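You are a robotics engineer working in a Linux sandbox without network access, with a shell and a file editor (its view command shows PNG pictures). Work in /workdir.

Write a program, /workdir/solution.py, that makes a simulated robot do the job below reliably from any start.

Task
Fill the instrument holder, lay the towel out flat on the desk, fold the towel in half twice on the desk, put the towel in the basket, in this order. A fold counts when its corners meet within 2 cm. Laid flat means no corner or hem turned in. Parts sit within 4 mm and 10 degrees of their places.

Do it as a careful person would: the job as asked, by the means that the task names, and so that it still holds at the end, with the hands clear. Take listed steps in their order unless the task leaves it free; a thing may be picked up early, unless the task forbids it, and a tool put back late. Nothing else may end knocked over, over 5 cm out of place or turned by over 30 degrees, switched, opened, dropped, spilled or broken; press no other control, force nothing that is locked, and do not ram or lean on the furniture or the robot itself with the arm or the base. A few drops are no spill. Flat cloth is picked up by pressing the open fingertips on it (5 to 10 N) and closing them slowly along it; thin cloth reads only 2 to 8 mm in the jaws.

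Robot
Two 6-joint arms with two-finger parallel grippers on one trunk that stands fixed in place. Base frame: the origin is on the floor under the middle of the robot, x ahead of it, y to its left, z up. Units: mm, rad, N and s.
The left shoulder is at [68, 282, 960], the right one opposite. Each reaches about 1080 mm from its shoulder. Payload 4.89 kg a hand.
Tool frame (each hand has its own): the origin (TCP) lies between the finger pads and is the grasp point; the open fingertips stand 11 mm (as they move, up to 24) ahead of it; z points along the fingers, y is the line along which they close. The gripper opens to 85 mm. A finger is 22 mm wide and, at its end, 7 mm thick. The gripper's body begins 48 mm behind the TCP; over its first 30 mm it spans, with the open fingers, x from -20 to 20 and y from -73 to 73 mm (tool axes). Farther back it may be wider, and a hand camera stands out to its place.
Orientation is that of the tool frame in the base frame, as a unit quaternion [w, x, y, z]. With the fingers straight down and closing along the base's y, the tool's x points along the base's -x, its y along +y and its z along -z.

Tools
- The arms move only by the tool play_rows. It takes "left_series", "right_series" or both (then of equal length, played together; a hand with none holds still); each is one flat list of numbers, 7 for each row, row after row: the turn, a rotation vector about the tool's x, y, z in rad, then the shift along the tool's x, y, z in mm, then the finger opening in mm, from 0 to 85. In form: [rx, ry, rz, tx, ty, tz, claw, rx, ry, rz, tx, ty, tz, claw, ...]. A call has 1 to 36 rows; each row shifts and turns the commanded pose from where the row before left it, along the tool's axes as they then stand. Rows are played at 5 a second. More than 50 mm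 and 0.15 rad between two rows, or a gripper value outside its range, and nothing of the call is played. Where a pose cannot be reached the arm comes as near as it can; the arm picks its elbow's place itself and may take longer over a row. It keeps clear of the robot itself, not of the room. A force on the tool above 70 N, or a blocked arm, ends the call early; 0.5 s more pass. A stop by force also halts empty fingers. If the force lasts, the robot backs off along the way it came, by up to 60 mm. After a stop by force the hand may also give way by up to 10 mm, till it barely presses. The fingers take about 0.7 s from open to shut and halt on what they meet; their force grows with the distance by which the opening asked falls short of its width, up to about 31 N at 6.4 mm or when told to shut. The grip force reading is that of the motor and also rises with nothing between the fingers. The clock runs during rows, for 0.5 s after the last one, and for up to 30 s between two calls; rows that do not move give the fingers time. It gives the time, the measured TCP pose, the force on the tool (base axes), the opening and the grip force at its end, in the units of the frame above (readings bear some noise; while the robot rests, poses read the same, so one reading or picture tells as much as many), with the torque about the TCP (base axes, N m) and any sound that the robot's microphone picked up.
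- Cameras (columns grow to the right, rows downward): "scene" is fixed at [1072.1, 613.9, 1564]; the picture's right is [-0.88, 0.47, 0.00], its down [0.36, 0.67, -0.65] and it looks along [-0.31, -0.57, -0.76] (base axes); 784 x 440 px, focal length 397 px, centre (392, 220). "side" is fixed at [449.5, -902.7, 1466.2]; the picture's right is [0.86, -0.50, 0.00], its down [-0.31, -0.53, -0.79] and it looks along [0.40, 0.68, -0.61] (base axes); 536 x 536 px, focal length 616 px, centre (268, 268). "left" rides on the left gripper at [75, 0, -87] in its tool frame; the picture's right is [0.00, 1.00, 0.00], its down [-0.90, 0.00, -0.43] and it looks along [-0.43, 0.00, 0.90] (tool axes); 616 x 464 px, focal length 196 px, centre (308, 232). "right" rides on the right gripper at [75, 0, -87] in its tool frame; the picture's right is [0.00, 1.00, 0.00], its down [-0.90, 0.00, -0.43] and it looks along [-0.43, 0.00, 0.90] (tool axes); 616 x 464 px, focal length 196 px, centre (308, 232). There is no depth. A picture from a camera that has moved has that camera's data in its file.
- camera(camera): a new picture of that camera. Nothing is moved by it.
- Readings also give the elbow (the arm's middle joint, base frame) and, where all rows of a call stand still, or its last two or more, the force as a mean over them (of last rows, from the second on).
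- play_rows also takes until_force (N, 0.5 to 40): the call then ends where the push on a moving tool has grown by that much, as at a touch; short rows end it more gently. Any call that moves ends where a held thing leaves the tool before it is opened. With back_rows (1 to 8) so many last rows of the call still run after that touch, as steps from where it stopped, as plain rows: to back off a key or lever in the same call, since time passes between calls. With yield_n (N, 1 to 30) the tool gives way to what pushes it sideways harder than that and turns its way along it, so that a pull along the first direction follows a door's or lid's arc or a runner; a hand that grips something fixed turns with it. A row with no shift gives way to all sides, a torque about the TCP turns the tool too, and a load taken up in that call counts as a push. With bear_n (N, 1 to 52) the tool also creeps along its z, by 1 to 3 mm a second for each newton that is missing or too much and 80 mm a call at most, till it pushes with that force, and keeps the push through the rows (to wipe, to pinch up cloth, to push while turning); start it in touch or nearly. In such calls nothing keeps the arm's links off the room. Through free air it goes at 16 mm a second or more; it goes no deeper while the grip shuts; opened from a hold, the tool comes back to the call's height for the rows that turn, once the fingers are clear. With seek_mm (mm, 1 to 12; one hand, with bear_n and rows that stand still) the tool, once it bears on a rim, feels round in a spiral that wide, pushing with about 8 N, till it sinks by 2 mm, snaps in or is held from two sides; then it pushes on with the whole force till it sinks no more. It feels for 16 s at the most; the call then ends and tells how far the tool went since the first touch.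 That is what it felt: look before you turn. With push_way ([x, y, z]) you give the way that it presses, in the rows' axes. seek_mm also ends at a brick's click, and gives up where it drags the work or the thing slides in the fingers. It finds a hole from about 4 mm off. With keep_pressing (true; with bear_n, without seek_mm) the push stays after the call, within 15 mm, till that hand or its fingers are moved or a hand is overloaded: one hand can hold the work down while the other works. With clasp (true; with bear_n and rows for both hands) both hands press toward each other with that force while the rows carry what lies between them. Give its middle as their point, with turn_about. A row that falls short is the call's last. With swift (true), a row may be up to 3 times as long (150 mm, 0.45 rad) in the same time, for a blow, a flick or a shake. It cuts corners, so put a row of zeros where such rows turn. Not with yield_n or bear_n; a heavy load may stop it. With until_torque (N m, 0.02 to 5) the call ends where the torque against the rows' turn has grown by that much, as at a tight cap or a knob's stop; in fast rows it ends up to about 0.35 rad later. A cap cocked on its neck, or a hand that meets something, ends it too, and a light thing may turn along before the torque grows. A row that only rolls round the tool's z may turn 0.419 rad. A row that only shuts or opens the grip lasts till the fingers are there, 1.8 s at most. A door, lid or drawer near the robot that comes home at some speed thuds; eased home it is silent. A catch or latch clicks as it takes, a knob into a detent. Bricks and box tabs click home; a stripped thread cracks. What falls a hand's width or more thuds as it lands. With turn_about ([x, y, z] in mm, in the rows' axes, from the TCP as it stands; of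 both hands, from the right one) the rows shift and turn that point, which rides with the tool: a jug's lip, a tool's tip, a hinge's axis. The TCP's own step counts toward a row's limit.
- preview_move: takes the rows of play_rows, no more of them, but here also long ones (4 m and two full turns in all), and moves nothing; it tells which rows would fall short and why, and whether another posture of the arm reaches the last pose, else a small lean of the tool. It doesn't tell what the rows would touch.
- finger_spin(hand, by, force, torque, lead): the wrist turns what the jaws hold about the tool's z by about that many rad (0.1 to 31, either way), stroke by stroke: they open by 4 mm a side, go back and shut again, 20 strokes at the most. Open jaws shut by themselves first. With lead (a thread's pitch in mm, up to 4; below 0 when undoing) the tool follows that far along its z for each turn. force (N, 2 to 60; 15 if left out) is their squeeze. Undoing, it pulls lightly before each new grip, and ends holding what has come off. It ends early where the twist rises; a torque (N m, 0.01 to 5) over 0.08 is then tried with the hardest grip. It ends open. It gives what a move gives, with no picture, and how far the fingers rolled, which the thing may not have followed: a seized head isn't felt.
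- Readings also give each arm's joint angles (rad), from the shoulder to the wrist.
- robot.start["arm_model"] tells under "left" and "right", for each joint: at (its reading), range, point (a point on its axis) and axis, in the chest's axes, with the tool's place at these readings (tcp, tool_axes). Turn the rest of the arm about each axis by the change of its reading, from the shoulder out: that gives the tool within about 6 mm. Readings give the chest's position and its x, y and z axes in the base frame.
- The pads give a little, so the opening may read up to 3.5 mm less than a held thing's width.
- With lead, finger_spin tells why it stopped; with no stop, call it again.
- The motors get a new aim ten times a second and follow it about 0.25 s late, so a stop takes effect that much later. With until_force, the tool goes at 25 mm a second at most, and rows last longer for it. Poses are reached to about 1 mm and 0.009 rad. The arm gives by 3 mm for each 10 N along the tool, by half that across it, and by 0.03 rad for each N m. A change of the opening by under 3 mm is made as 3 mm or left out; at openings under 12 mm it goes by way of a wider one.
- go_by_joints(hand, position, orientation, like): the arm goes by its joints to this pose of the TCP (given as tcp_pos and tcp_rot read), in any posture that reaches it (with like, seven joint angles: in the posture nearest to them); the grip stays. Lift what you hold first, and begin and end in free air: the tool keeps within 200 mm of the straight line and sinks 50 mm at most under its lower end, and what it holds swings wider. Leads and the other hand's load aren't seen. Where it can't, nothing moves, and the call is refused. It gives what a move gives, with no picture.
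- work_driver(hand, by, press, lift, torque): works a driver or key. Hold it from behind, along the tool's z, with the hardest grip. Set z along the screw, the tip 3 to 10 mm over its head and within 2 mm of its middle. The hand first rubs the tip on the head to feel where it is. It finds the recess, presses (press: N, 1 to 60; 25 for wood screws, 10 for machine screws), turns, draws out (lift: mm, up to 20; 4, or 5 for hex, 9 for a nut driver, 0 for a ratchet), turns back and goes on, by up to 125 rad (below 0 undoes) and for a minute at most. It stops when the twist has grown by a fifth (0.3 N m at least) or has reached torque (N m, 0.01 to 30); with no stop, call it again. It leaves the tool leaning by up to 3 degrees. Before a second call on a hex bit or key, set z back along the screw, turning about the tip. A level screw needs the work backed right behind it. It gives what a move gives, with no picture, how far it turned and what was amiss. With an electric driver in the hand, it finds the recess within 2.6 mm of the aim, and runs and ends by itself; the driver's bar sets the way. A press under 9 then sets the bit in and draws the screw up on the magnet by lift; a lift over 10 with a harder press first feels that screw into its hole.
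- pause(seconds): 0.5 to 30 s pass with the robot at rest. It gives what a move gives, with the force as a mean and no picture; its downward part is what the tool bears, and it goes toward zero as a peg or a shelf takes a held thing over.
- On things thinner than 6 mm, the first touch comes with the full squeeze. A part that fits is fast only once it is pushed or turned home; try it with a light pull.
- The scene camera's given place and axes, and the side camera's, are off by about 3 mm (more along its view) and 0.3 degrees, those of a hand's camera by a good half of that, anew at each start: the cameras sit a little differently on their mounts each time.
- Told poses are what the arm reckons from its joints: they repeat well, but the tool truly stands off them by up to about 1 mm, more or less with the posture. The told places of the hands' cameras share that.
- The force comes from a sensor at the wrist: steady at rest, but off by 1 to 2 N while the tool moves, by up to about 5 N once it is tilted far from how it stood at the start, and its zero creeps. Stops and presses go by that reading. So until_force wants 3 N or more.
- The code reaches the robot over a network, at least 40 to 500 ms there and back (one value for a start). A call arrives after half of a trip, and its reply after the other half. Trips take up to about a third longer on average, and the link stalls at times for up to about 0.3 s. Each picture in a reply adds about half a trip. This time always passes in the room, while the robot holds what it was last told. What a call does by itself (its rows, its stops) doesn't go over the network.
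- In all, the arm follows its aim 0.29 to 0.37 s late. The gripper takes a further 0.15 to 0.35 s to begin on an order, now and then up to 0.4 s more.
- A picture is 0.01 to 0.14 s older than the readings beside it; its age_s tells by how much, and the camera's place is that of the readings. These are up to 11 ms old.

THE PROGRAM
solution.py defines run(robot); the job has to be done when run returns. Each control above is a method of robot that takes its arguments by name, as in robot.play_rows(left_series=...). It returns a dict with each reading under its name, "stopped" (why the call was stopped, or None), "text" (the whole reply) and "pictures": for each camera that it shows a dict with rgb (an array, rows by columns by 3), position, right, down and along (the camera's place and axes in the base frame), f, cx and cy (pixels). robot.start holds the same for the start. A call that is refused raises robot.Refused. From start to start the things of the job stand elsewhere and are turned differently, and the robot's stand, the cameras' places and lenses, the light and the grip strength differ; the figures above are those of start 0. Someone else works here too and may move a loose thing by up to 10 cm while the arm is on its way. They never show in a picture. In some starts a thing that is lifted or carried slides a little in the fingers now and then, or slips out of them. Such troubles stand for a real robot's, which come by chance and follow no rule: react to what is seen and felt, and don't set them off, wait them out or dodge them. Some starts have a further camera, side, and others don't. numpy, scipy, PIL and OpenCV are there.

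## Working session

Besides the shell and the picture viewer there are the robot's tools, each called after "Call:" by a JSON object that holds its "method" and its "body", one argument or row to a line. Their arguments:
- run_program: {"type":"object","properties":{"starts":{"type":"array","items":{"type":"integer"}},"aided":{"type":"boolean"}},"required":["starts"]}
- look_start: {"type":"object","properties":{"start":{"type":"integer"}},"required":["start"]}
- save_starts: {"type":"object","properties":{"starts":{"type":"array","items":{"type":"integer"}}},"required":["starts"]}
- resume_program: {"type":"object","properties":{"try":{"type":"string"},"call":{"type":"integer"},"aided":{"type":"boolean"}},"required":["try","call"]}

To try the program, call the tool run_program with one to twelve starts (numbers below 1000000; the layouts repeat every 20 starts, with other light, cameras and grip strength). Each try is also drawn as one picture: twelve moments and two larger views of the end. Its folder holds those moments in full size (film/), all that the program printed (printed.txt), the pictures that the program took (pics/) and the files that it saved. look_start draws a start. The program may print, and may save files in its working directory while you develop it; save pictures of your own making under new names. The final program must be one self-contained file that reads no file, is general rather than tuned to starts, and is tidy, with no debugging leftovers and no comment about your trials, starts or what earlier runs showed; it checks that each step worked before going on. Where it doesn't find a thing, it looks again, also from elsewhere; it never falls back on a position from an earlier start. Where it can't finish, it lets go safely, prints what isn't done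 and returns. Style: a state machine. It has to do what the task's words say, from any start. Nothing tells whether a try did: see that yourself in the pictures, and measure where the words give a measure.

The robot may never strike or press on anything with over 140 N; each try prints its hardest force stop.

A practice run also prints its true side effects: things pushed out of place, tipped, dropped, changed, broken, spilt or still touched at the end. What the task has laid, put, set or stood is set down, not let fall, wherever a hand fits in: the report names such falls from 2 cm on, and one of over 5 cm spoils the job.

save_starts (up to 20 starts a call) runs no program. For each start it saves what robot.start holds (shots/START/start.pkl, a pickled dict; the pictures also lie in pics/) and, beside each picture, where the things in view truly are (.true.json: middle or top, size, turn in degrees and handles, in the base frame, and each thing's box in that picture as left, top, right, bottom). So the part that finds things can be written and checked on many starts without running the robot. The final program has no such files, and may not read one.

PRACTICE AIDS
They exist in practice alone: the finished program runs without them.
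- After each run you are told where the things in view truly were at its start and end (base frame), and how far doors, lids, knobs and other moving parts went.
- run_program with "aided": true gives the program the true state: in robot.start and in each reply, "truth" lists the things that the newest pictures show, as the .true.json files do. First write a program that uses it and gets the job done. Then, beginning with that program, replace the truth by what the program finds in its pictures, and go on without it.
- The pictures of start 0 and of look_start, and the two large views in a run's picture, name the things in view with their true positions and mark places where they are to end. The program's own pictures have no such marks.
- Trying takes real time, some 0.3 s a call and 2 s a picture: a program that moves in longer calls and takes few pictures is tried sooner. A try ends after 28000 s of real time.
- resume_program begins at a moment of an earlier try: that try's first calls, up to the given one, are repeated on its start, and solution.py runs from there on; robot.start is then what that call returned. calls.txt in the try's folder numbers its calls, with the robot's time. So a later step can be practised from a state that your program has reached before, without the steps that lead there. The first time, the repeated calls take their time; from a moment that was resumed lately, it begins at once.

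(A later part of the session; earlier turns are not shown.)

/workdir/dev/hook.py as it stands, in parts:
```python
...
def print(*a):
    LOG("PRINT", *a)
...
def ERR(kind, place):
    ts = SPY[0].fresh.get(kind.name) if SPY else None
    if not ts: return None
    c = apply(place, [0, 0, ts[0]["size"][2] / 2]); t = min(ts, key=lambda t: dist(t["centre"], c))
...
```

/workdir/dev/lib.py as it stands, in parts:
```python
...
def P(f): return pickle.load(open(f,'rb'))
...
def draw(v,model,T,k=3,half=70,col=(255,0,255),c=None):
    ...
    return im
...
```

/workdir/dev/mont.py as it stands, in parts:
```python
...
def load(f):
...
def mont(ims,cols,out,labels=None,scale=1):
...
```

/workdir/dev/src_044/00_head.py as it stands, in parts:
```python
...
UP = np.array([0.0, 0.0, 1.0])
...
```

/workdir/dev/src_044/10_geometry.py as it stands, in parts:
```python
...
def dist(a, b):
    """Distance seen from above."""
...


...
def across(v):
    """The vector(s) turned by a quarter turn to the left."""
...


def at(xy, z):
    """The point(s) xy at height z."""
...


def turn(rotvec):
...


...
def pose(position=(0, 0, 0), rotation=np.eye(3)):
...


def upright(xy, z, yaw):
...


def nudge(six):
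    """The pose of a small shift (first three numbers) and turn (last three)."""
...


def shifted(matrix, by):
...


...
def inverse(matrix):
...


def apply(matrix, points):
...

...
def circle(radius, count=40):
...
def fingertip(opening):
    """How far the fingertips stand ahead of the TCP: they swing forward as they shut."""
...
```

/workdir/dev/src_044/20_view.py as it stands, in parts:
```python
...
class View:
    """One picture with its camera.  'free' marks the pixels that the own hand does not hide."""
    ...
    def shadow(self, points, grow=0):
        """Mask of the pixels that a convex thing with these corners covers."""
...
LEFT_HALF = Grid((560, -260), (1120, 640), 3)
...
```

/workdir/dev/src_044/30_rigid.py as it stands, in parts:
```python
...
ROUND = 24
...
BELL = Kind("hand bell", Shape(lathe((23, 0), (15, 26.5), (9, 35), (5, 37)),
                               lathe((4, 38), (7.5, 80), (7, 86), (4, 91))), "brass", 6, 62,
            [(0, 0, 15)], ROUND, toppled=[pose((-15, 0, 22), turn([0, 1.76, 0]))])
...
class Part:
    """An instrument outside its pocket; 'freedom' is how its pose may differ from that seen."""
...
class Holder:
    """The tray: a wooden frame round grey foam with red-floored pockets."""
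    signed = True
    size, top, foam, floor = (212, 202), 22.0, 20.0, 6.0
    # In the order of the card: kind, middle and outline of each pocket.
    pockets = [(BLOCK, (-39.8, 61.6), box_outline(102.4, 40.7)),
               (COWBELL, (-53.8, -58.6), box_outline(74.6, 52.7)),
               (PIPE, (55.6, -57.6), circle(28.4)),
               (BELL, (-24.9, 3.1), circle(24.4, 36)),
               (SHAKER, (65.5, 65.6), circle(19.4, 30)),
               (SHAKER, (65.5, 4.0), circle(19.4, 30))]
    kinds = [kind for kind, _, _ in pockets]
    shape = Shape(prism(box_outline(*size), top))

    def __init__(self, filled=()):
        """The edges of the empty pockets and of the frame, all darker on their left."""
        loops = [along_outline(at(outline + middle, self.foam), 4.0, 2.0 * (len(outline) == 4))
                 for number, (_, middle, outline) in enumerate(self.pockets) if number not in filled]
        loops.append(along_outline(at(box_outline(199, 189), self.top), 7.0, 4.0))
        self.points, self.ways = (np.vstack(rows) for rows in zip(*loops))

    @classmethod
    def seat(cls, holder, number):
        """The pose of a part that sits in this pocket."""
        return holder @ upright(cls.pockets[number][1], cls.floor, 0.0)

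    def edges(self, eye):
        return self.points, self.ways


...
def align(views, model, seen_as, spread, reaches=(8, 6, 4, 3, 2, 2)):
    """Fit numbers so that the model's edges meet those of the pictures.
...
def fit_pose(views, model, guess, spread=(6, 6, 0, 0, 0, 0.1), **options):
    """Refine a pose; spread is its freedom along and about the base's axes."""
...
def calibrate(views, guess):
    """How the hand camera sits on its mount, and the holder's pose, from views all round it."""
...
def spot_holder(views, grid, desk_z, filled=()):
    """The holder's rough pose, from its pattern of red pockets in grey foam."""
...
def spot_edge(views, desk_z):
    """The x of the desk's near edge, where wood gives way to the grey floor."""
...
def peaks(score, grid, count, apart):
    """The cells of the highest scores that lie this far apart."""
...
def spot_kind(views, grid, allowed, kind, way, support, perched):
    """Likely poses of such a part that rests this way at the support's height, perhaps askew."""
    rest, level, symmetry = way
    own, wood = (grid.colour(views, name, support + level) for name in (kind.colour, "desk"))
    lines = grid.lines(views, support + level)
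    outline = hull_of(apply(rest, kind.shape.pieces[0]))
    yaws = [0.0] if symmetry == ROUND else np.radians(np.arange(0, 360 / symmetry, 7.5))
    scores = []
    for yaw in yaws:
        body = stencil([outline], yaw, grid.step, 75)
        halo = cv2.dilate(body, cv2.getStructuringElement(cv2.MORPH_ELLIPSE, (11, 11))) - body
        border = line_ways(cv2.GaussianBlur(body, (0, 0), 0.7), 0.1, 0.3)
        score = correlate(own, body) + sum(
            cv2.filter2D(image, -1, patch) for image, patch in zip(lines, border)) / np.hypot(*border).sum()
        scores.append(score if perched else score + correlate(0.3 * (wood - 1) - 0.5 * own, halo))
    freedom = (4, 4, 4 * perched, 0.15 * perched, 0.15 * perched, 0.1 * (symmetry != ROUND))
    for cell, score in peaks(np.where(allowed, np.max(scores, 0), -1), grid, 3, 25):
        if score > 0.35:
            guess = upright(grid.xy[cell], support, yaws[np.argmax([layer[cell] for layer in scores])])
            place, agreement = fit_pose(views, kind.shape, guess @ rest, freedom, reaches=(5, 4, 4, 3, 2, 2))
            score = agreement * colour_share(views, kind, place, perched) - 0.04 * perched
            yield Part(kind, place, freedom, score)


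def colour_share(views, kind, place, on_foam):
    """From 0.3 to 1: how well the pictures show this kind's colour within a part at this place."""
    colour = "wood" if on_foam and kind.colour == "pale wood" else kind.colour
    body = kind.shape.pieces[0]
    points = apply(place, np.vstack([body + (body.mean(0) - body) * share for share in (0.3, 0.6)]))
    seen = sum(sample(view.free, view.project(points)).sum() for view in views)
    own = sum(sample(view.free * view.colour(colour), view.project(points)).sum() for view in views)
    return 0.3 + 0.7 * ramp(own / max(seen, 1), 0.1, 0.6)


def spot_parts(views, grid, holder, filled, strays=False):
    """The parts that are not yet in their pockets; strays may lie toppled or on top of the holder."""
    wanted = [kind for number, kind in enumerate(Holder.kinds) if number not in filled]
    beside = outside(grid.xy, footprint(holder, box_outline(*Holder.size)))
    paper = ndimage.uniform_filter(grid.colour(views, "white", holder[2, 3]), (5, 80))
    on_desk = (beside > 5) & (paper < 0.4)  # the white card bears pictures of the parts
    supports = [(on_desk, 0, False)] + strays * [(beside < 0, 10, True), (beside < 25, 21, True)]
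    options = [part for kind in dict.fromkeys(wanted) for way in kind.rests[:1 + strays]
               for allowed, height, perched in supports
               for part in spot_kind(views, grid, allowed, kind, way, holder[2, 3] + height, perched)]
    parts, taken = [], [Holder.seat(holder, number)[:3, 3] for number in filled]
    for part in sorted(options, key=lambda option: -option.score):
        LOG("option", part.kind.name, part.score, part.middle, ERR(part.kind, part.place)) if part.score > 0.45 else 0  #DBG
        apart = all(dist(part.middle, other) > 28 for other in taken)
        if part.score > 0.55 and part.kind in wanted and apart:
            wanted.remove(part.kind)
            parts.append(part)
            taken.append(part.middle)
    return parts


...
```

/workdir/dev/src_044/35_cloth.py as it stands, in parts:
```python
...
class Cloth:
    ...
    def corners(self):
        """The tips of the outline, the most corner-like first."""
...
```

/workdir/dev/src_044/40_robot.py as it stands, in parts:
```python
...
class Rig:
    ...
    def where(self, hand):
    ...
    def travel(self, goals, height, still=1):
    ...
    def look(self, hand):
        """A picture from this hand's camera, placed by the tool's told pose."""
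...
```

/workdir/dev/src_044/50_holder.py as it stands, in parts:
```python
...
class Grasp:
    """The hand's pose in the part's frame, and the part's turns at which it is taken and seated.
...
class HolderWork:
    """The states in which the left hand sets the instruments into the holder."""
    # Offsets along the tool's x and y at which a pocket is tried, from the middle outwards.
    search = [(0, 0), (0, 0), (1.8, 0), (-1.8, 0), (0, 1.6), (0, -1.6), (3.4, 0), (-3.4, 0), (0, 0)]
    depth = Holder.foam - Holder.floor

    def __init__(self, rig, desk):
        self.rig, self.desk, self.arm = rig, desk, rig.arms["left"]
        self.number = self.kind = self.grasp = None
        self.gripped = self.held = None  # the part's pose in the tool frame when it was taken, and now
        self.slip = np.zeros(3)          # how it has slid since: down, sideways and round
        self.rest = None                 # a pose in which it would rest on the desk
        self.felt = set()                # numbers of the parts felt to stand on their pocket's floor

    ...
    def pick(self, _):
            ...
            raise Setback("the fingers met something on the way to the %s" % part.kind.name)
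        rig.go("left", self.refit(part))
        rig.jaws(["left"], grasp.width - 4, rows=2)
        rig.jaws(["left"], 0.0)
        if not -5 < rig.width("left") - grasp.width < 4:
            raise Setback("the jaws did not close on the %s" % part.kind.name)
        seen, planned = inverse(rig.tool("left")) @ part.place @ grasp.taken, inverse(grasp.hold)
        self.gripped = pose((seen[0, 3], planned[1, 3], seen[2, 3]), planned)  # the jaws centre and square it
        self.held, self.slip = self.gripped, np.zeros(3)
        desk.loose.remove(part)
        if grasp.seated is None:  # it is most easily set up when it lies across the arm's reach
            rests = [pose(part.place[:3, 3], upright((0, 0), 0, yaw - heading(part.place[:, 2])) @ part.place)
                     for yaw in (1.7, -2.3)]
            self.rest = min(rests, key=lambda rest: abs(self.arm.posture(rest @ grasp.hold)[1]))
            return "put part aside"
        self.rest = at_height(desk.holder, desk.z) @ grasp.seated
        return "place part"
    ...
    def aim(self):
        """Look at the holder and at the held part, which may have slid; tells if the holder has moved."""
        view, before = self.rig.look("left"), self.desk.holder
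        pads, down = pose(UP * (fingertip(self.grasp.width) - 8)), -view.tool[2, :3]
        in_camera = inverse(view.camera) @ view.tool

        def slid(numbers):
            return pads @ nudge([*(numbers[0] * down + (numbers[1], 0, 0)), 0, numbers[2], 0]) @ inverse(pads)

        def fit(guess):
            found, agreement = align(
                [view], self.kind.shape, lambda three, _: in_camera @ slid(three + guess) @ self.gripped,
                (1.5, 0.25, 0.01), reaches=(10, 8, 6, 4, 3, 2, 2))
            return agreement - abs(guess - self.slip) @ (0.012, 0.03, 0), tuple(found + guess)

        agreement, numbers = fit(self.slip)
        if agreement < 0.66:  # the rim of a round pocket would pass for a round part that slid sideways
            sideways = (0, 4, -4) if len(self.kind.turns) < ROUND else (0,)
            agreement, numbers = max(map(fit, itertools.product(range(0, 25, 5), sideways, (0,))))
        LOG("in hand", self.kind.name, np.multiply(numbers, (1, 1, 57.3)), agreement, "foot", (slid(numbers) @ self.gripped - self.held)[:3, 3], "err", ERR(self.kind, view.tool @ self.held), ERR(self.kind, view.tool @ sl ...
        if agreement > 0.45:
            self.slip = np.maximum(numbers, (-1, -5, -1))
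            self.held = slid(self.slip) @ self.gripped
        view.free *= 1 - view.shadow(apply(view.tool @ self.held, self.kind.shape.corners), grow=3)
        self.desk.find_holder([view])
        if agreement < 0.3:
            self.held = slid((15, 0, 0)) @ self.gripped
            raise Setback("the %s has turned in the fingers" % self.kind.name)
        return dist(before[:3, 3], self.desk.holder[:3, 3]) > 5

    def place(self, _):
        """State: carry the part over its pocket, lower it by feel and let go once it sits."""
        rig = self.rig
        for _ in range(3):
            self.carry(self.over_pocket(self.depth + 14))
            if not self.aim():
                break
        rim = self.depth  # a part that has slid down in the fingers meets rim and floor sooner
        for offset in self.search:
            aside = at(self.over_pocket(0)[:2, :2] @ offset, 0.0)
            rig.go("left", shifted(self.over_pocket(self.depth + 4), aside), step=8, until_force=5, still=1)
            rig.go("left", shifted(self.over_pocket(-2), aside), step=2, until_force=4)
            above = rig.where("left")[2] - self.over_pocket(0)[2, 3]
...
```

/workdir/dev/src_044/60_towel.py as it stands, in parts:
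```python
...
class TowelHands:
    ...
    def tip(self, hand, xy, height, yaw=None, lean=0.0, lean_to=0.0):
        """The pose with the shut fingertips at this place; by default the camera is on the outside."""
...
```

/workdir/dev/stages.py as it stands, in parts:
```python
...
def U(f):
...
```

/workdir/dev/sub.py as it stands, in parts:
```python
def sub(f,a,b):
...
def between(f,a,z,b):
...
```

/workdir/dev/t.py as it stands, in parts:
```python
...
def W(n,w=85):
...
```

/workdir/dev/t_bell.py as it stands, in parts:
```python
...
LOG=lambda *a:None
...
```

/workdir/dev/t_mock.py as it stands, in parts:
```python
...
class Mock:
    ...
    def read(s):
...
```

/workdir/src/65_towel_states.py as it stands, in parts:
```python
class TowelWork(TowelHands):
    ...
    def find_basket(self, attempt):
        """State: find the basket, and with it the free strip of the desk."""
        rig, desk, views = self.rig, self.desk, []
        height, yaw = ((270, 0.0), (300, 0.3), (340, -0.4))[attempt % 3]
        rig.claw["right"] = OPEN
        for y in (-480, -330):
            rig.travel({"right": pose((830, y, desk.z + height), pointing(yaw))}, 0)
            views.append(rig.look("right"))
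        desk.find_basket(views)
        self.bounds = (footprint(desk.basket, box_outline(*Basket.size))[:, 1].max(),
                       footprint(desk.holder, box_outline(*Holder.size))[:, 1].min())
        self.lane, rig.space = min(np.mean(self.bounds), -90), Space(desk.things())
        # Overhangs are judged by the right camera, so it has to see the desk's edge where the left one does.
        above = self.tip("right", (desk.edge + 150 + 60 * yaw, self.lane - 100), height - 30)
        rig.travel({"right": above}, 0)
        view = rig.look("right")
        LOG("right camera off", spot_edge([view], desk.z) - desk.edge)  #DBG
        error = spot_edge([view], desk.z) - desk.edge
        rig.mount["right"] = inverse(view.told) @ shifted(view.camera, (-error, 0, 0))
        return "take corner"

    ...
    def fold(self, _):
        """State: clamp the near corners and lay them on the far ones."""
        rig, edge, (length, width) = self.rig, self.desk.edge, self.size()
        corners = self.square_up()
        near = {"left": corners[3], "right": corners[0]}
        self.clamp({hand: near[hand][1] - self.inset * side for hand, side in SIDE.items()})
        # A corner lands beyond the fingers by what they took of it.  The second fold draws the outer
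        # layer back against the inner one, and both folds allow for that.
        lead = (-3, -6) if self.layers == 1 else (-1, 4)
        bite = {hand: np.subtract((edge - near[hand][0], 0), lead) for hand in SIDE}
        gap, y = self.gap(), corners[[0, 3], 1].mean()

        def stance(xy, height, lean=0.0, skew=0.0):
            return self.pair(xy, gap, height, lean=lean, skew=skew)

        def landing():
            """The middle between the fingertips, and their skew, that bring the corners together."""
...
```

View /workdir/v/a.png

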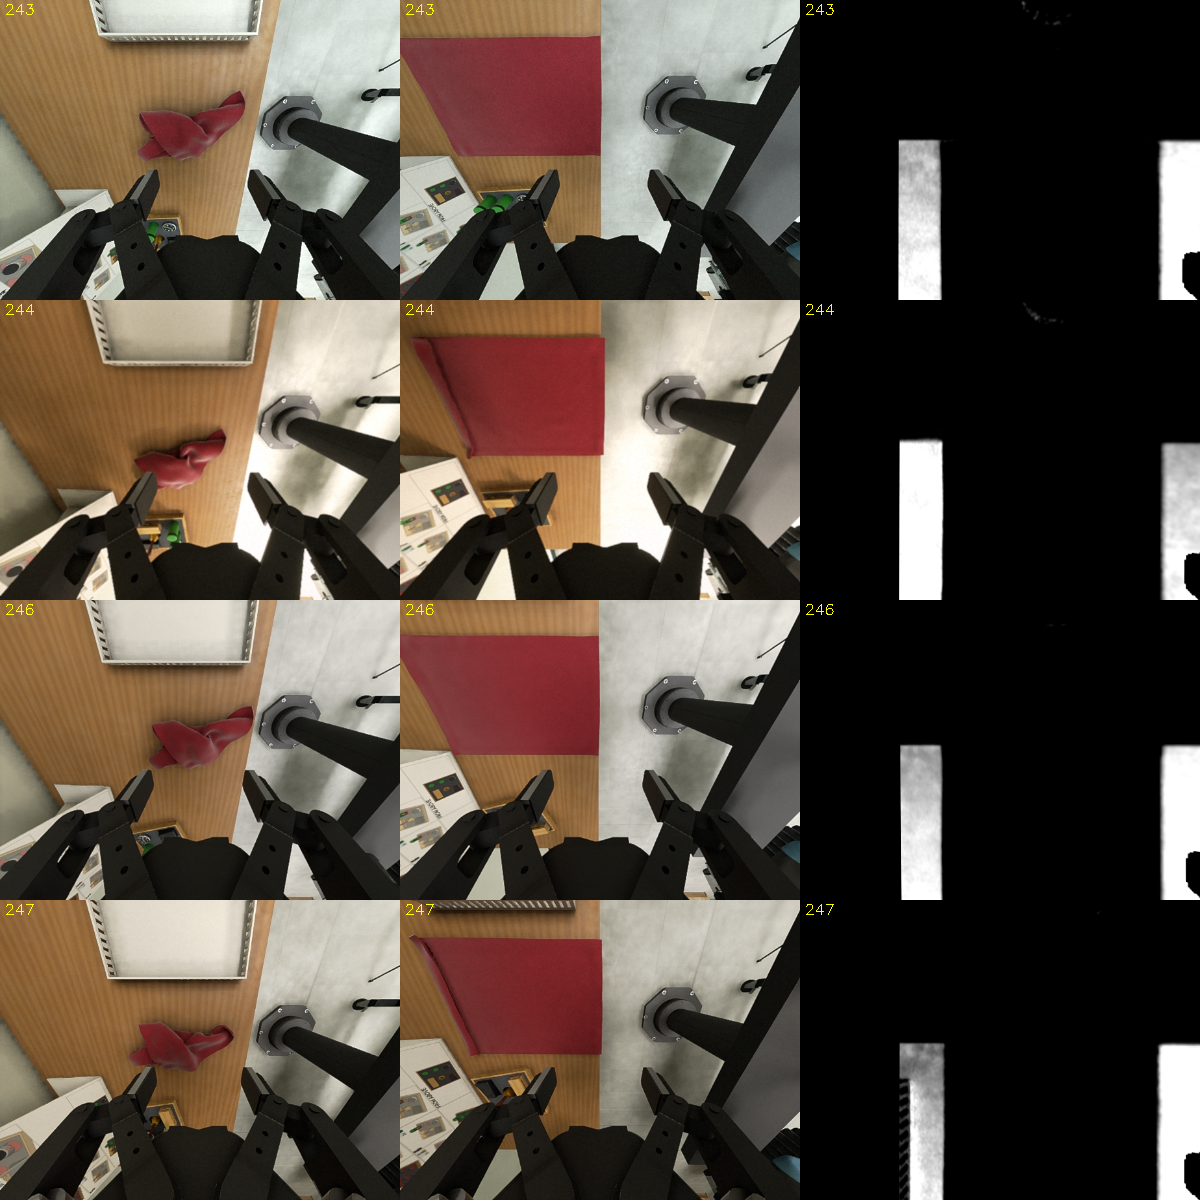

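```bash
cd /workdir/dev; cat > ed.py <<'E'
from sub import *
T='src/65_towel_states.py'
between(T,"        # Overhangs are judged by the right camera","        rig.mount[\"right\"] =",'''        # Overhangs are judged by the right camera from above, so from there it has to see the desk's edge
        # in its place, which is 2 mm nearer than the left camera saw it aslant.
        above = self.tip("right", (desk.edge + 10 + 25 * yaw, self.lane - 100), height - 15)
        rig.travel({"right": above}, 0)
        view = rig.look("right")
        LOG("right camera off", spot_edge([view], desk.z) - desk.edge)  #DBG
        error = spot_edge([view], desk.z) - (desk.edge - 2)
''')
sub(T,"else (-1, 4)","else (1, 4)")
sub('src/60_towel.py',"2: 19.0","2: 21.0")
H='src/50_holder.py'
sub(H,"self.slip = np.zeros(3)          # how it has slid since: down, sideways and round","self.slip = np.zeros(4)          # how it has slid since: down, sideways, round and against a pad")
sub(H,"self.gripped, np.zeros(3)","self.gripped, np.zeros(4)")
between(H,"        def slid(numbers):","        view.free *= 1 - view.shadow(apply(view.tool @ self.held",'''        def slid(numbers):
            shift = numbers[0] * down + (numbers[1], 0, 0)
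            return pads @ nudge([*shift, numbers[3], numbers[2], 0]) @ inverse(pads)

        def fit(guess):
            found, agreement = align(
                [view], self.kind.shape, lambda four, _: in_camera @ slid(four + guess) @ self.gripped,
                (1.5, 0.25, 0.01, 0.005 * rocks), reaches=(10, 8, 6, 4, 3, 2, 2))
            return agreement - abs(guess - self.slip) @ (0.012, 0.03, 0, 1), tuple(found + guess)

        agreement, numbers = fit(self.slip)
        if agreement < 0.66:  # the rim of a round pocket would pass for a round part that slid sideways
            sideways = (0, 4, -4) if len(self.kind.turns) < ROUND else (0,)
            tilts = (0, 0.04, -0.04) if rocks else (0,)
            agreement, numbers = max(map(fit, itertools.product(range(0, 25, 5), sideways, (0,), tilts)))
        LOG("in hand", self.kind.name, np.multiply(numbers, (1, 1, 57.3, 57.3)), agreement, "foot", (slid(numbers) @ self.gripped - self.held)[:3, 3], "err", ERR(self.kind, view.tool @ self.held), ERR(self.kind, view.tool @ slid(numbers) @ self.gripped))  #DBG
        if agreement > 0.45:
            self.slip = np.maximum(numbers, (-1, -5, -1, -1))
            self.held = slid(self.slip) @ self.gripped
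''')
sub(H,"slid((15, 0, 0))","slid((15, 0, 0, 0))")
sub(H,"        in_camera = inverse(view.camera) @ view.tool\n","        in_camera = inverse(view.camera) @ view.tool\n        rocks = self.kind is BELL  # the pads do not square a tapered handle\n")
E
python3 ed.py; cat t_bell.py; cat t_aim.py; cat hook.py
```

```text
__name__='x'; exec(open('/workdir/dev/stages.py').read())
LOG=lambda *a:None
num=lambda f:int(os.path.basename(f).split('_')[0])
ims=[];lab=[]
for d in sorted(glob.glob('/workdir/runs/026_*')+glob.glob('/workdir/runs/033_*')+glob.glob('/workdir/runs/044_*')):
    fs=sorted((f for f in glob.glob(d+'/pics/*left.png') if num(f)),key=num)
    vs=[U(f) for f in fs[:7]]
    guess=spot_holder(vs[:3],LEFT_HALF,740); H,_=fit_pose(vs[:3],Holder(),guess)
    mount,H,ag=calibrate(vs[1:2]+vs[3:7],H); seat=Holder.seat(H,3)
    for f in fs[7:]:
        p=json.load(open(f[:-3]+'json'))
        if not 925<p['position'][2]<975 or dist(p['position'],seat[:3,3])>140: continue
        v=U(f)
        if dist(v.tool[:3,3],seat[:3,3])>12 or not 850<v.tool[2,3]<868: continue
        p['rgb']=v.bgr[:,:,::-1].copy(); b=v.bgr; v=View(p,mount,v.tool,14); v.bgr=b
        g=shifted(seat,28*UP); g[:2,3]=v.tool[:2,3]+v.tool[:2,2]*12
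        P_,a=fit_pose([v],BELL.shape,g,(1,1,1,.04,.04,0),reaches=(6,5,4,3,2,2))
        T=inverse(v.tool)@P_
        v.free*=1-v.shadow(apply(P_,BELL.shape.corners),grow=3)
        H2,a2=fit_pose([v],Holder({0,1,2}),H); S=inverse(v.tool)@Holder.seat(H2,3); S0=inverse(v.tool)@seat
        print(d[-12:],num(f),'foot',T[:3,3].round(1),'top y %.1f'%apply(T,80*UP)[1],'tilt y %.1f'%np.degrees(T[1,2]),'ag %.2f'%a,'pocket',S[:2,3].round(1),S0[:2,3].round(1),'%.2f'%a2,flush=True)
        break
exec(open('/workdir/dev/lib.py').read())
import re
K={k.name:k for k in Holder.kinds}; R={}
for d in sorted(glob.glob('/workdir/runs/020_start*')):
    last=None; seen=set()
    for l in open(d+'/log.txt'):
        m=re.search(r'snap (\S+)',l)
        if m: last=m.group(1)
        m=re.match(r'in hand ([a-z ]+) \[',l)
        if m and m.group(1) not in seen:
            seen.add(m.group(1)); kind=K[m.group(1)]; v=V(f'{d}/{last}.pkl')
            ts=tr(v,kind.name)
            if not ts: continue
            t=min(ts,key=lambda t:np.linalg.norm(t['centre']-v.tool[:3,3]))
            if t['tilt']>2.5: continue
            T=max((upright(t['centre'],t['foot_top_z'][0],np.radians(t['yaw'])+yaw) for yaw in (0,np.pi)),key=lambda T:fit_pose([v],kind.shape,T,(.5,.5,.5,0,0,0),reaches=(3,2))[1])
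            for s in ((0,0),(5,0),(9,0),(0,4),(0,-4),(6,3)):
                held=pose((-s[1],0,0))@inverse(v.tool)@shifted(T,s[0]*UP); pads=pose(UP*10); down=-v.tool[2,:3]
                def slid(n): return pads @ nudge([*(n[0] * down + (n[1], 0, 0)), 0, n[2], 0]) @ inverse(pads)
                fits=[]
                for g in itertools.product((0,5,10),(0,4,-4),(0,)):
                    n,a=align([v],kind.shape,lambda n,_:inverse(v.camera)@v.tool@slid(n+g)@held,(1.5,.25,.01),reaches=(10,8,6,4,3,2,2))
                    fits.append((a-0.012*g[0]-0.04*abs(g[1]),*(n+g)[:2]-s))
                R.setdefault((kind.name,s),[]).append((*fits[0][1:],*max(fits)[1:]))
for k,r in sorted(R.items()): r=abs(np.array(r)); print(k,'single z,x p50/max',np.median(r[:,:2],0),r[:,:2].max(0),'multi',np.median(r[:,2:],0),r[:,2:].max(0))

# ======================= dev hook (not in the final file)
import os, pickle, builtins, time, traceback
np.set_printoptions(precision=1, suppress=True, linewidth=200)
START = int(os.getcwd().split("start")[-1].split("_")[0].split("/")[0]) if "start" in os.getcwd() else -1
def LOG(*a):
    with open("log.txt", "a") as f: builtins.print(*[round(float(x), 2) if isinstance(x, (float, np.floating)) else x for x in a], file=f)
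_print = builtins.print
def print(*a):
    LOG("PRINT", *a)
class Spy:
    def __init__(s, robot):
        s.r, s.Refused, s.n, s.calls, s.truth = robot, robot.Refused, 0, 0, {}
        s.start = dict(robot.start)
        if "arm_model" not in s.start: s.start["arm_model"] = ARM_MODEL
        s.last = s.start; s.note(s.start); s.rig = None; s.t0 = time.time()
    def note(s, r):
        names = {}
        for t in r.get("truth") or []: names.setdefault(t["name"], []).append(t)
        s.truth.update(names); s.fresh = names
    def __getattr__(s, name):
        def call(**kw):
            r = getattr(s.r, name)(**kw); s.calls += 1
            if "left_tcp_pos" in r: s.last = r
            hands = [h for h in SIDE if h + "_series" in kw] or list(SIDE)
            opts = {k: v for k, v in kw.items() if "series" not in k}
            LOG("  #%d %s t=%.1f rt=%d" % (s.calls, name[:5], r.get("clock", -1), time.time() - s.t0), len(kw.get(hands[0] + "_series", [])) // 7, opts or "",
                *["%s %s F%s w%s" % (h[0].upper(), r[h + "_tcp_pos"], r.get(h + "_mean force", r[h + "_force"]), r[h + "_grip_width"]) for h in hands if h + "_tcp_pos" in r], r["stopped"] or "")
            with open("texts.txt", "a") as f: f.write("#%d %s\n" % (s.calls, r["text"]))
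            return r
        return call
    def camera(s, camera):
        r = s.r.camera(camera=camera); s.n += 1; s.calls += 1; s.note(r)
        p = dict(r["pictures"][camera]); p["truth"] = r.get("truth"); p["cam"] = camera
        p["state"] = {k: v for k, v in s.last.items() if k not in ("pictures", "text", "truth", "arm_model")}
        if s.rig and camera in SIDE:
            tool = s.rig.tool(camera)
            p["position"] = apply(tool, s.rig.eye.setdefault(camera, apply(inverse(tool), p["position"]))); p["mount"] = s.rig.mount[camera]
        pickle.dump(p, open("s%03d_%s.pkl" % (s.n, camera), "wb"))
        LOG("  #%d snap s%03d_%s" % (s.calls, s.n, camera), *[(t["own_corners"], t["lies_open"], t["top_z"]) for t in r.get("truth") or [] if t["name"] == "towel" and SHOW_TOWEL])
        return r
SHOW_TOWEL = True
SPY = []
def ERR(kind, place):
    ts = SPY[0].fresh.get(kind.name) if SPY else None
    if not ts: return None
    c = apply(place, [0, 0, ts[0]["size"][2] / 2]); t = min(ts, key=lambda t: dist(t["centre"], c))
    return np.r_[c - t["centre"], 0 if len(kind.turns) > 2 else (np.degrees(heading(place[:, 0])) - t["yaw"] + 90) % 180 - 90, t["tilt"]]
def GAPS():
    t = SPY[0].fresh.get("towel")
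    if not t: return None
    C = np.array(t[0]["own_corners"]); d = sorted((round(float(np.linalg.norm(a - b))), round(float(dist(a, b)))) for a, b in itertools.combinations(C, 2))
    return [x for x in d if x[0] < 100], C.astype(int).tolist()
TOPPLE = {}
LIMIT, TOWEL_ONLY, FORCE, AFTER = 1e9, (), (), 1e9
def run(robot):
    SPY.append(Spy(robot)); job = Job(SPY[0]); state = "survey"
    try:
        if START % 20 in TOWEL_ONLY:
            t = SPY[0].truth["instrument holder"][0]; d = job.desk
            d.edge, d.holder, state = 593.0, upright(t["centre"], 740, np.radians(t["yaw"])), "find basket"
            find = job.towel.find_basket
            def f(n):
                s = find(n); job.towel.lane = -135; return s
            job.states[state] = (f,) + job.states[state][1:]
        check = job.towel.check_basket
        def g(n):
            global LIMIT
            LIMIT = min(LIMIT, job.rig.reading["clock"] + AFTER); s = check(n)
            if START in FORCE and n == 0: raise Setback("forced")
            return s
        job.states["check basket"] = (g,) + job.states["check basket"][1:]
        h = job.holder; done = []; place = h.place; fetches = h.fetches
        def p(n):
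            mode = TOPPLE.get(START)
            if mode and h.kind.name == mode[0] and not done:
                done.append(1)
                if mode[1] is None:
                    h.carry(h.over_pocket(h.depth + 14)); raise Setback("forced aside")
                T = pose(at(job.desk.free_spot(job.rig.where("left")), 800), h.rest) @ inverse(h.held); h.carry(T)
                T = pose(T[:3, 3], turn(-0.85 * T[:3, 1] * np.sign(T[0, 0]) * -1) @ T[:3, :3]); job.rig.go("left", T)
                return "set part down"
            return place(n)
        def f2(part, space):
            mode = TOPPLE.get(START); once = mode and mode[1] and len(done) == 1 and part.place[2, 2] < 0.7
            if once: done.append(2)
            return [(s + (100 if once and abs(g.width - mode[1]) < 5 else 0), g) for s, g in fetches(part, space)]
        h.fetches = f2; job.states["place part"] = (p,) + job.states["place part"][1:]
        job.run(state)
    except Exception: print(traceback.format_exc()[-700:])
def CLOSE(w, corners):
    w.rig.claw.update(left=OPEN, right=OPEN)
    w.rig.travel({h: w.tip(h, corners[i] + (-10, 0), 110) for h, i in (("left", 2), ("right", 1))}, 0)
    for h in SIDE: w.rig.look(h); LOG("close")
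def PEEK(w):
    w.rig.robot.camera(camera="scene"); LOG("peek")
```

```bash
cd /workdir/dev; cat > t_bell2.py <<'E'
__name__='x'; exec(open('/workdir/dev/stages.py').read())
LOG=lambda *a:None
num=lambda f:int(os.path.basename(f).split('_')[0])
C='/tmp/bell.pkl'
if not os.path.exists(C):
  out=[]
  for d in sorted(glob.glob('/workdir/runs/026_*')+glob.glob('/workdir/runs/033_*')+glob.glob('/workdir/runs/044_*')):
    fs=sorted((f for f in glob.glob(d+'/pics/*left.png') if num(f)),key=num)
    vs=[U(f) for f in fs[:7]]
    guess=spot_holder(vs[:3],LEFT_HALF,740); H,_=fit_pose(vs[:3],Holder(),guess)
    mount,H,ag=calibrate(vs[1:2]+vs[3:7],H); seat=Holder.seat(H,3)
    for f in fs[7:]:
        p=json.load(open(f[:-3]+'json'))
        if not 925<p['position'][2]<975 or dist(p['position'],seat[:3,3])>140: continue
        v=U(f)
        if dist(v.tool[:3,3],seat[:3,3])>12 or not 850<v.tool[2,3]<868: continue
        p['rgb']=v.bgr[:,:,::-1].copy(); out.append((d,p,mount,v.tool,H)); break
  pickle.dump(out,open(C,'wb'))
class R:
    arms={'left':None}
    def look(s,h): return View(p,mount,tool,14)
class D:
    def find_holder(s,v): pass
for d,p,mount,tool,H in P(C):
    w=HolderWork(R(),D()); w.desk.holder=H; w.kind=BELL; w.grasp=Grasp(None,15,39)
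    g=inverse(tool)@shifted(Holder.seat(H,3),28*UP); g[1,3]=0
    n,a=align([R().look(0)],BELL.shape,lambda n,v:inverse(v.camera)@tool@pose((n[0],0,0))@g,(1,),reaches=(4,3,2,2)); o=[]
    for s in (0,5,10,15):
        w.gripped=w.held=pose(s*tool[2,:3])@g; w.slip=np.zeros(4)
        try: w.aim()
        except Setback: o.append('SET')
        e=(w.held-g)[:3,3]; o.append('%5.1f %5.1f |'%(e[1],e[2]))
    print(d[-12:],'x %.1f'%n[0],*o,flush=True)
E
time python3 t_bell2.py
```

```text
026_start200 x 0.7  -0.1   1.4 |  -0.1  -1.0 |  -0.1   1.4 |  -0.1   1.4 |
026_start201 x 1.0   0.1   3.0 |   0.1   3.0 |   0.0   3.0 |   0.0   3.0 |
026_start202 x 0.4   0.2   0.4 |   0.2   0.4 |   0.2   0.4 |   0.1   0.4 |
026_start203 x 1.4   0.1   1.8 |   0.1   1.8 |   0.1   1.8 |   0.1   1.8 |
026_start204 x 0.9   0.0   1.0 |   0.0   1.1 |   0.0   1.1 |   0.0   1.1 |
026_start205 x -0.5  -0.0  -0.6 |  -0.0  -3.0 |  -0.0  -0.7 |  -0.0  -0.7 |
026_start206 x -0.7  -0.0  -0.8 |  -0.0  -1.4 |  -0.0  -1.5 |  -0.0  -1.5 |
026_start207 x -0.9   0.0  -1.0 |   0.0  -1.9 |   0.0  -1.9 |   0.0  -1.9 |
026_start208 x -0.7  -0.1  -1.0 |  -0.0  -2.4 |  -0.1  -1.2 |  -0.0  -2.4 |
026_start209 x 0.2   0.1  -0.1 |   0.1  -0.8 |   0.1  -0.8 |   0.1  -0.8 |
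026_start210 x -0.0   0.1  -0.1 |   0.1  -0.1 |   0.1  -0.1 |   0.1  -0.1 |
026_start216 x 0.6  -0.1   0.6 |  -0.0   0.0 |  -0.0   0.0 |  -0.0   0.0 |
033_start211 x -0.6  -0.0  -0.6 |  -0.0  -0.9 |  -0.0  -1.0 |  -0.0  -1.0 |
033_start212 x 2.5  -0.1   2.7 |  -0.2   3.5 |   0.1 -10.0 |   0.1 -15.0 |
033_start213 x 0.6   0.1   0.8 |   0.1   0.8 |   0.1   0.7 |   0.1   0.7 |
033_start214 x 0.5   0.1   0.5 |  -0.0  -3.7 |   0.1   0.5 |   0.1   0.5 |
033_start215 x 0.1   0.1  -1.0 |   0.1  -2.1 |   0.1  -2.1 |   0.1  -2.1 |
033_start217 x 0.6   0.0  -1.0 |   0.1  -1.9 |   0.0  -0.9 |   0.0  -0.9 |
033_start218 x 0.2  -0.1   0.3 |  -0.1  -3.5 |  -0.1   0.3 |  -0.1   0.3 |
033_start219 x 0.7  -0.0   1.0 |  -0.0  -0.4 |  -0.0   1.0 |  -0.0   0.1 |
033_start222 x 1.4   0.1   1.7 |   0.1   1.8 |   0.1   1.8 |   0.1   1.8 |
033_start225 x -0.5   0.1  -0.6 |   0.0  -4.8 |   0.1  -9.9 |   0.1 -15.0 |
033_start227 x -0.7   0.1  -0.7 |   0.1  -0.7 |   0.1  -0.7 |   0.1  -0.7 |
033_start236 x 0.6  -0.0   0.3 |  -0.0   0.4 |  -0.0   0.4 |  -0.0   0.4 |
044_start240 x 0.5   0.0   0.6 |   0.0   0.6 |   0.0   0.6 |   0.0   0.6 |
044_start241 x 1.3   0.2   1.3 |   0.2   1.3 |   0.2   1.3 |   0.2   2.5 |
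044_start242 x 0.5   0.3   0.3 |   0.2   0.4 |   0.2   0.4 |   0.2   0.4 |
044_start243 x 1.4  -0.0   2.3 |  -0.1   2.9 |  -0.0   2.4 |  -0.0   2.4 |
044_start244 x 0.1  -0.1   0.1 |  -0.0  -5.2 |  -0.1   0.1 |  -0.1   0.1 |
044_start245 x 0.1  -0.1   0.0 |  -0.0  -4.7 |  -0.1  -0.0 |  -0.0 -13.9 |
044_start246 x -1.0   0.2  -1.0 |   0.2  -1.1 |   0.0  -7.8 |   0.1  -1.1 |
044_start247 x -0.2   0.0  -0.1 |   0.0  -0.8 |  -0.0  -0.8 |   0.0  -0.8 |
044_start248 x -0.8   0.1  -1.0 |   0.0  -2.7 |   0.1  -1.4 |   0.1  -1.4 |
044_start249 x 0.5   2.7   6.0 |   2.5   2.6 |   2.4   2.6 |   2.2   2.8 |
044_start250 x 0.6   0.1  -0.9 |   0.1  -0.8 |   0.1  -0.8 |   0.1  -0.7 |
044_start256 x 0.8   0.1   0.7 |   0.1   0.8 |   0.1   0.8 |   0.1   0.8 |
real	1m6.484s
user	1m6.366s
sys	0m0.252s
```

```bash
cd /workdir/dev; cat > t_bell3.py <<'E'
__name__='x'; exec(open('/workdir/dev/stages.py').read())
ims=[];lab=[]
for d,p,mount,tool,H in P('/tmp/bell.pkl'):
    if '249' not in d: continue
    view=View(p,mount,tool,14); view.bgr=p['rgb'][:,:,::-1].copy()
    g=inverse(tool)@shifted(Holder.seat(H,3),28*UP); g[1,3]=0
    pads, down = pose(UP * (fingertip(15) - 8)), -view.tool[2, :3]
    def slid(n): return pads @ nudge([*(n[0] * down + (n[1], 0, 0)), n[3], n[2], 0]) @ inverse(pads)
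    for guess in itertools.product((0,5,10),(0,),(0,),(0,.04,-.04)):
        n,a=align([view],BELL.shape,lambda n,v:inverse(v.camera)@tool@slid(n+guess)@g,(1.5,.25,.01,.005),reaches=(10,8,6,4,3,2,2))
        print(guess,(n+guess)*(1,1,57,57),a)
        ims.append(draw(view,BELL.shape,tool@slid(n+guess)@g,k=4,half=50,c=np.array([308,225.]))); lab.append(str(guess))
mont(ims,3,'/workdir/v/a.png',lab)
E
python3 t_bell3.py
```

```text
(0, 0, 0, 0) [ 2.29  0.08  0.06 -0.07] 0.42
(0, 0, 0, 0.04) [ 2.56  0.07 -0.14  2.29] 0.37290084
(0, 0, 0, -0.04) [ 2.06  0.1   0.32 -2.13] 0.636244
(5, 0, 0, 0) [ 5.97  0.02 -0.12 -0.12] 0.5849057
(5, 0, 0, 0.04) [ 6.    0.03 -0.04  2.3 ] 0.4067831
(5, 0, 0, -0.04) [ 6.    0.04 -0.05 -2.2 ] 0.87980914
(10, 0, 0, 0) [ 8.2  -0.08 -0.08 -0.04] 0.4074074
(10, 0, 0, 0.04) [10.74  0.01 -0.14  2.25] 0.32167777
(10, 0, 0, -0.04) [ 6.8  -0.1   0.03 -2.19] 0.8629337
```

View /workdir/v/a.png

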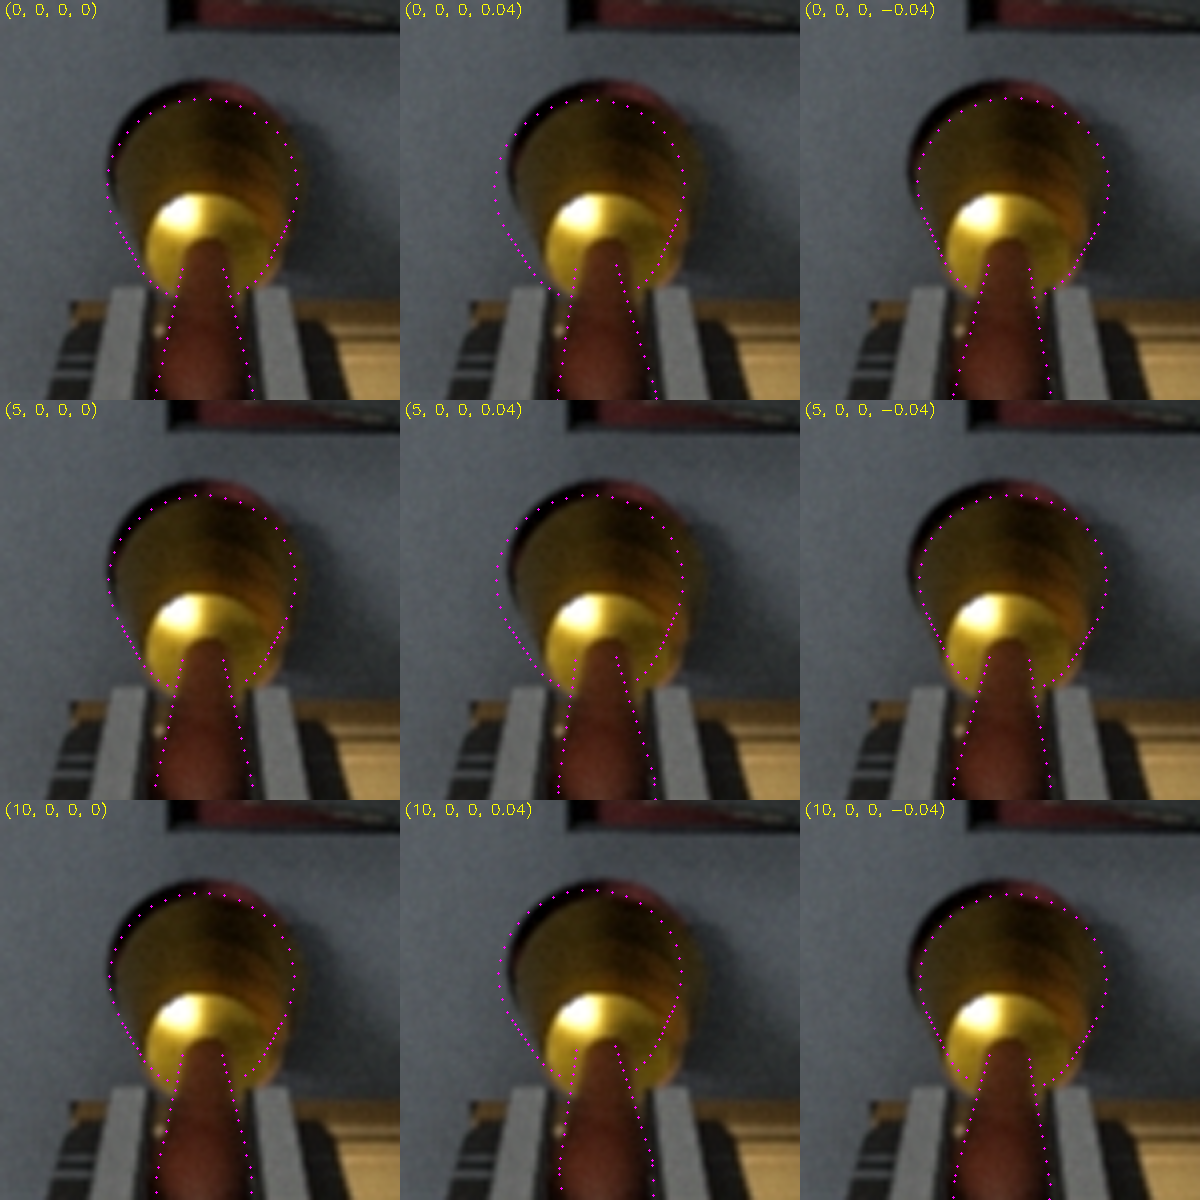

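```bash
cd /workdir/dev; cat > ed.py <<'E'
from sub import *
R='src/30_rigid.py'
between(R,"    freedom = (4, 4, 4 * perched","def colour_share",'''    for cell, score in peaks(np.where(allowed, np.max(scores, 0), -1), grid, 3, 25):
        if score > 0.35:
            guess = upright(grid.xy[cell], support, yaws[np.argmax([layer[cell] for layer in scores])])
            yield fit_part(views, kind, guess @ rest, perched, symmetry)


def spot_cocked(views, holder, number):
    """Likely poses of a round part that leans in this pocket, with one side of its foot on the rim."""
    kind, seat = Holder.kinds[number], Holder.seat(holder, number)
    tilt = np.arcsin(Holder.depth / np.ptp(kind.shape.corners[:, 0]))
    for way in circle(1, 12) if len(kind.turns) >= ROUND else ():
        leaning = pose(at(4 * way, Holder.depth / 2), turn(-tilt * at(across(way), 0.0)))
        yield fit_part(views, kind, seat @ leaning, True, ROUND)


def fit_part(views, kind, guess, perched, symmetry):
    """The part as the pictures show it near this pose; one that is perched may lie askew."""
    freedom = (4, 4, 4 * perched, 0.15 * perched, 0.15 * perched, 0.1 * (symmetry != ROUND))
    place, agreement = fit_pose(views, kind.shape, guess, freedom, reaches=(5, 4, 4, 3, 2, 2))
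    return Part(kind, place, freedom, agreement * colour_share(views, kind, place, perched) - 0.04 * perched)


''')
sub(R,"    size, top, foam, floor = (212, 202), 22.0, 20.0, 6.0\n","    size, top, foam, floor = (212, 202), 22.0, 20.0, 6.0\n    depth = foam - floor\n")
sub(R,"""    wanted = [kind for number, kind in enumerate(Holder.kinds) if number not in filled]
    beside""","""    empty = [number for number in range(len(Holder.kinds)) if number not in filled]
    wanted = [Holder.kinds[number] for number in empty]
    beside""")
sub(R,"    parts, taken = [], [","    options += [part for number in empty if strays for part in spot_cocked(views, holder, number)]\n    parts, taken = [], [")
H='/workdir/src/50_holder.py'; s=open(H).read().replace("    depth = Holder.foam - Holder.floor\n","").replace("self.depth","Holder.depth"); open(H,'w').write(s)
E
python3 ed.py; cat > t5.py <<'E'
import sys; exec(open('/workdir/dev/t.py').read())
LOG=print
ns=[num(f) for f in fs if num(f)>120]; print(ns)
ims=[]
for k in range(0,len(ns)-4,5):
  if k>=15: break
  views=[W(n) for n in ns[k:k+5]]
  H2,a=fit_pose(views[3:],Holder({0,1,2}),H)
  t=time.time(); parts=spot_parts(views,LEFT_HALF,H2,{0,1,2},True); print(time.time()-t,[(p.kind.name,p.score,p.middle,np.degrees(np.arccos(p.place[2,2]))) for p in parts])
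  b=[p for p in parts if p.kind is BELL]
  if b: ims+=[draw(v,BELL.shape,b[0].place,k=3,half=50) for v in views]
mont(ims,5,'/workdir/v/a.png',['']*len(ims))
E
python3 t5.py
```

```text
[124, 126, 128, 131, 133, 136, 138, 144, 150, 153, 158, 165, 167, 169, 172, 174, 190, 192, 194, 196, 199, 204, 206, 209, 211, 213, 219, 224, 226, 228, 230, 233, 238, 240, 242, 245, 247, 252, 254, 257, 259, 261, 267, 269, 271, 273, 275, 277, 282, 284, 286, 288, 290, 296, 298, 300, 302, 304, 310, 312, 314, 316, 318]
option tube shaker 0.9247648902821317 [934.51  49.94 774.16] None
option tube shaker 0.9068388633354746 [681.98 -30.6  774.16] None
option hand bell 0.817026 [894.28 360.85 797.38] None
option hand bell 0.68427765 [893.47 361.54 797.91] None
option hand bell 0.5520532 [893.98 372.77 802.65] None
option hand bell 0.54115826 [900.4  366.87 798.74] None
option hand bell 0.5264204 [893.07 371.91 804.96] None
option hand bell 0.50411594 [882.46 364.98 801.45] None
option tube shaker 0.4840427651455277 [680.59 -48.49 758.01] None
option hand bell 0.4722043 [896.12 382.38 796.88] None
option hand bell 0.46027556 [900.63 362.66 798.1 ] None
option tube shaker 0.4506856000027823 [948.7   37.94 758.01] None
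5.704204559326172 [('tube shaker', np.float64(0.9247648902821317), array([934.51,  49.94, 774.16]), np.float64(0.0)), ('tube shaker', np.float64(0.9068388633354746), array([681.98, -30.6 , 774.16]), np.float64(0.0)), ('hand bell', np.float32(0.817026), array([894.28, 360.85, 797.38]), np.float64(18.71800119071228))]
option tube shaker 0.9147286821705426 [680.59 -30.89 774.16] None
option hand bell 0.8322485546022653 [893.71 359.75 798.41] None
option tube shaker 0.7677585125236441 [933.92  49.5  774.16] None
option hand bell 0.46034956159830404 [886.89 364.94 795.52] None
5.611248731613159 [('tube shaker', np.float64(0.9147286821705426), array([680.59, -30.89, 774.16]), np.float64(0.0)), ('hand bell', np.float64(0.8322485546022653), array([893.71, 359.75, 798.41]), np.float64(18.295616474919477)), ('tube shaker', np.float64(0.7677585125236441), array([933.92,  49.5 , 774.16]), np.float64(0.0))]
option hand bell 0.8434758126735686 [894.83 361.   796.35] None
option tube shaker 0.7203782131052255 [900.84 280.05 780.31] None
option tube shaker 0.7087463 [963.1  284.17 779.95] None
option tube shaker 0.7081449154161271 [900.67 280.08 781.14] None
option tube shaker 0.6929578 [962.37 284.13 780.47] None
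option hand bell 0.5974039748402614 [898.47 362.31 796.46] None
option hand bell 0.5592849630708716 [891.41 363.71 797.6 ] None
option hand bell 0.5165375850818464 [903.   366.41 795.56] None
option hand bell 0.4969543895870447 [895.15 372.3  799.97] None
option hand bell 0.4738618194739957 [882.43 367.81 801.24] None
option hand bell 0.4696750934212787 [895.99 383.2  794.87] None
option hand bell 0.46547274562113944 [903.85 379.25 795.63] None
option hand bell 0.46543500409337885 [892.98 369.61 806.03] None
option hand bell 0.45335141776068866 [898.31 378.24 800.07] None
6.507776975631714 [('hand bell', np.float64(0.8434758126735686), array([894.83, 361.  , 796.35]), np.float64(19.16268291476541)), ('tube shaker', np.float64(0.7203782131052255), array([900.84, 280.05, 780.31]), np.float64(0.7035335081857403)), ('tube shaker', np.float32(0.7087463), array([963.1 , 284.17, 779.95]), np.float64(0.24644647401912537))]
```

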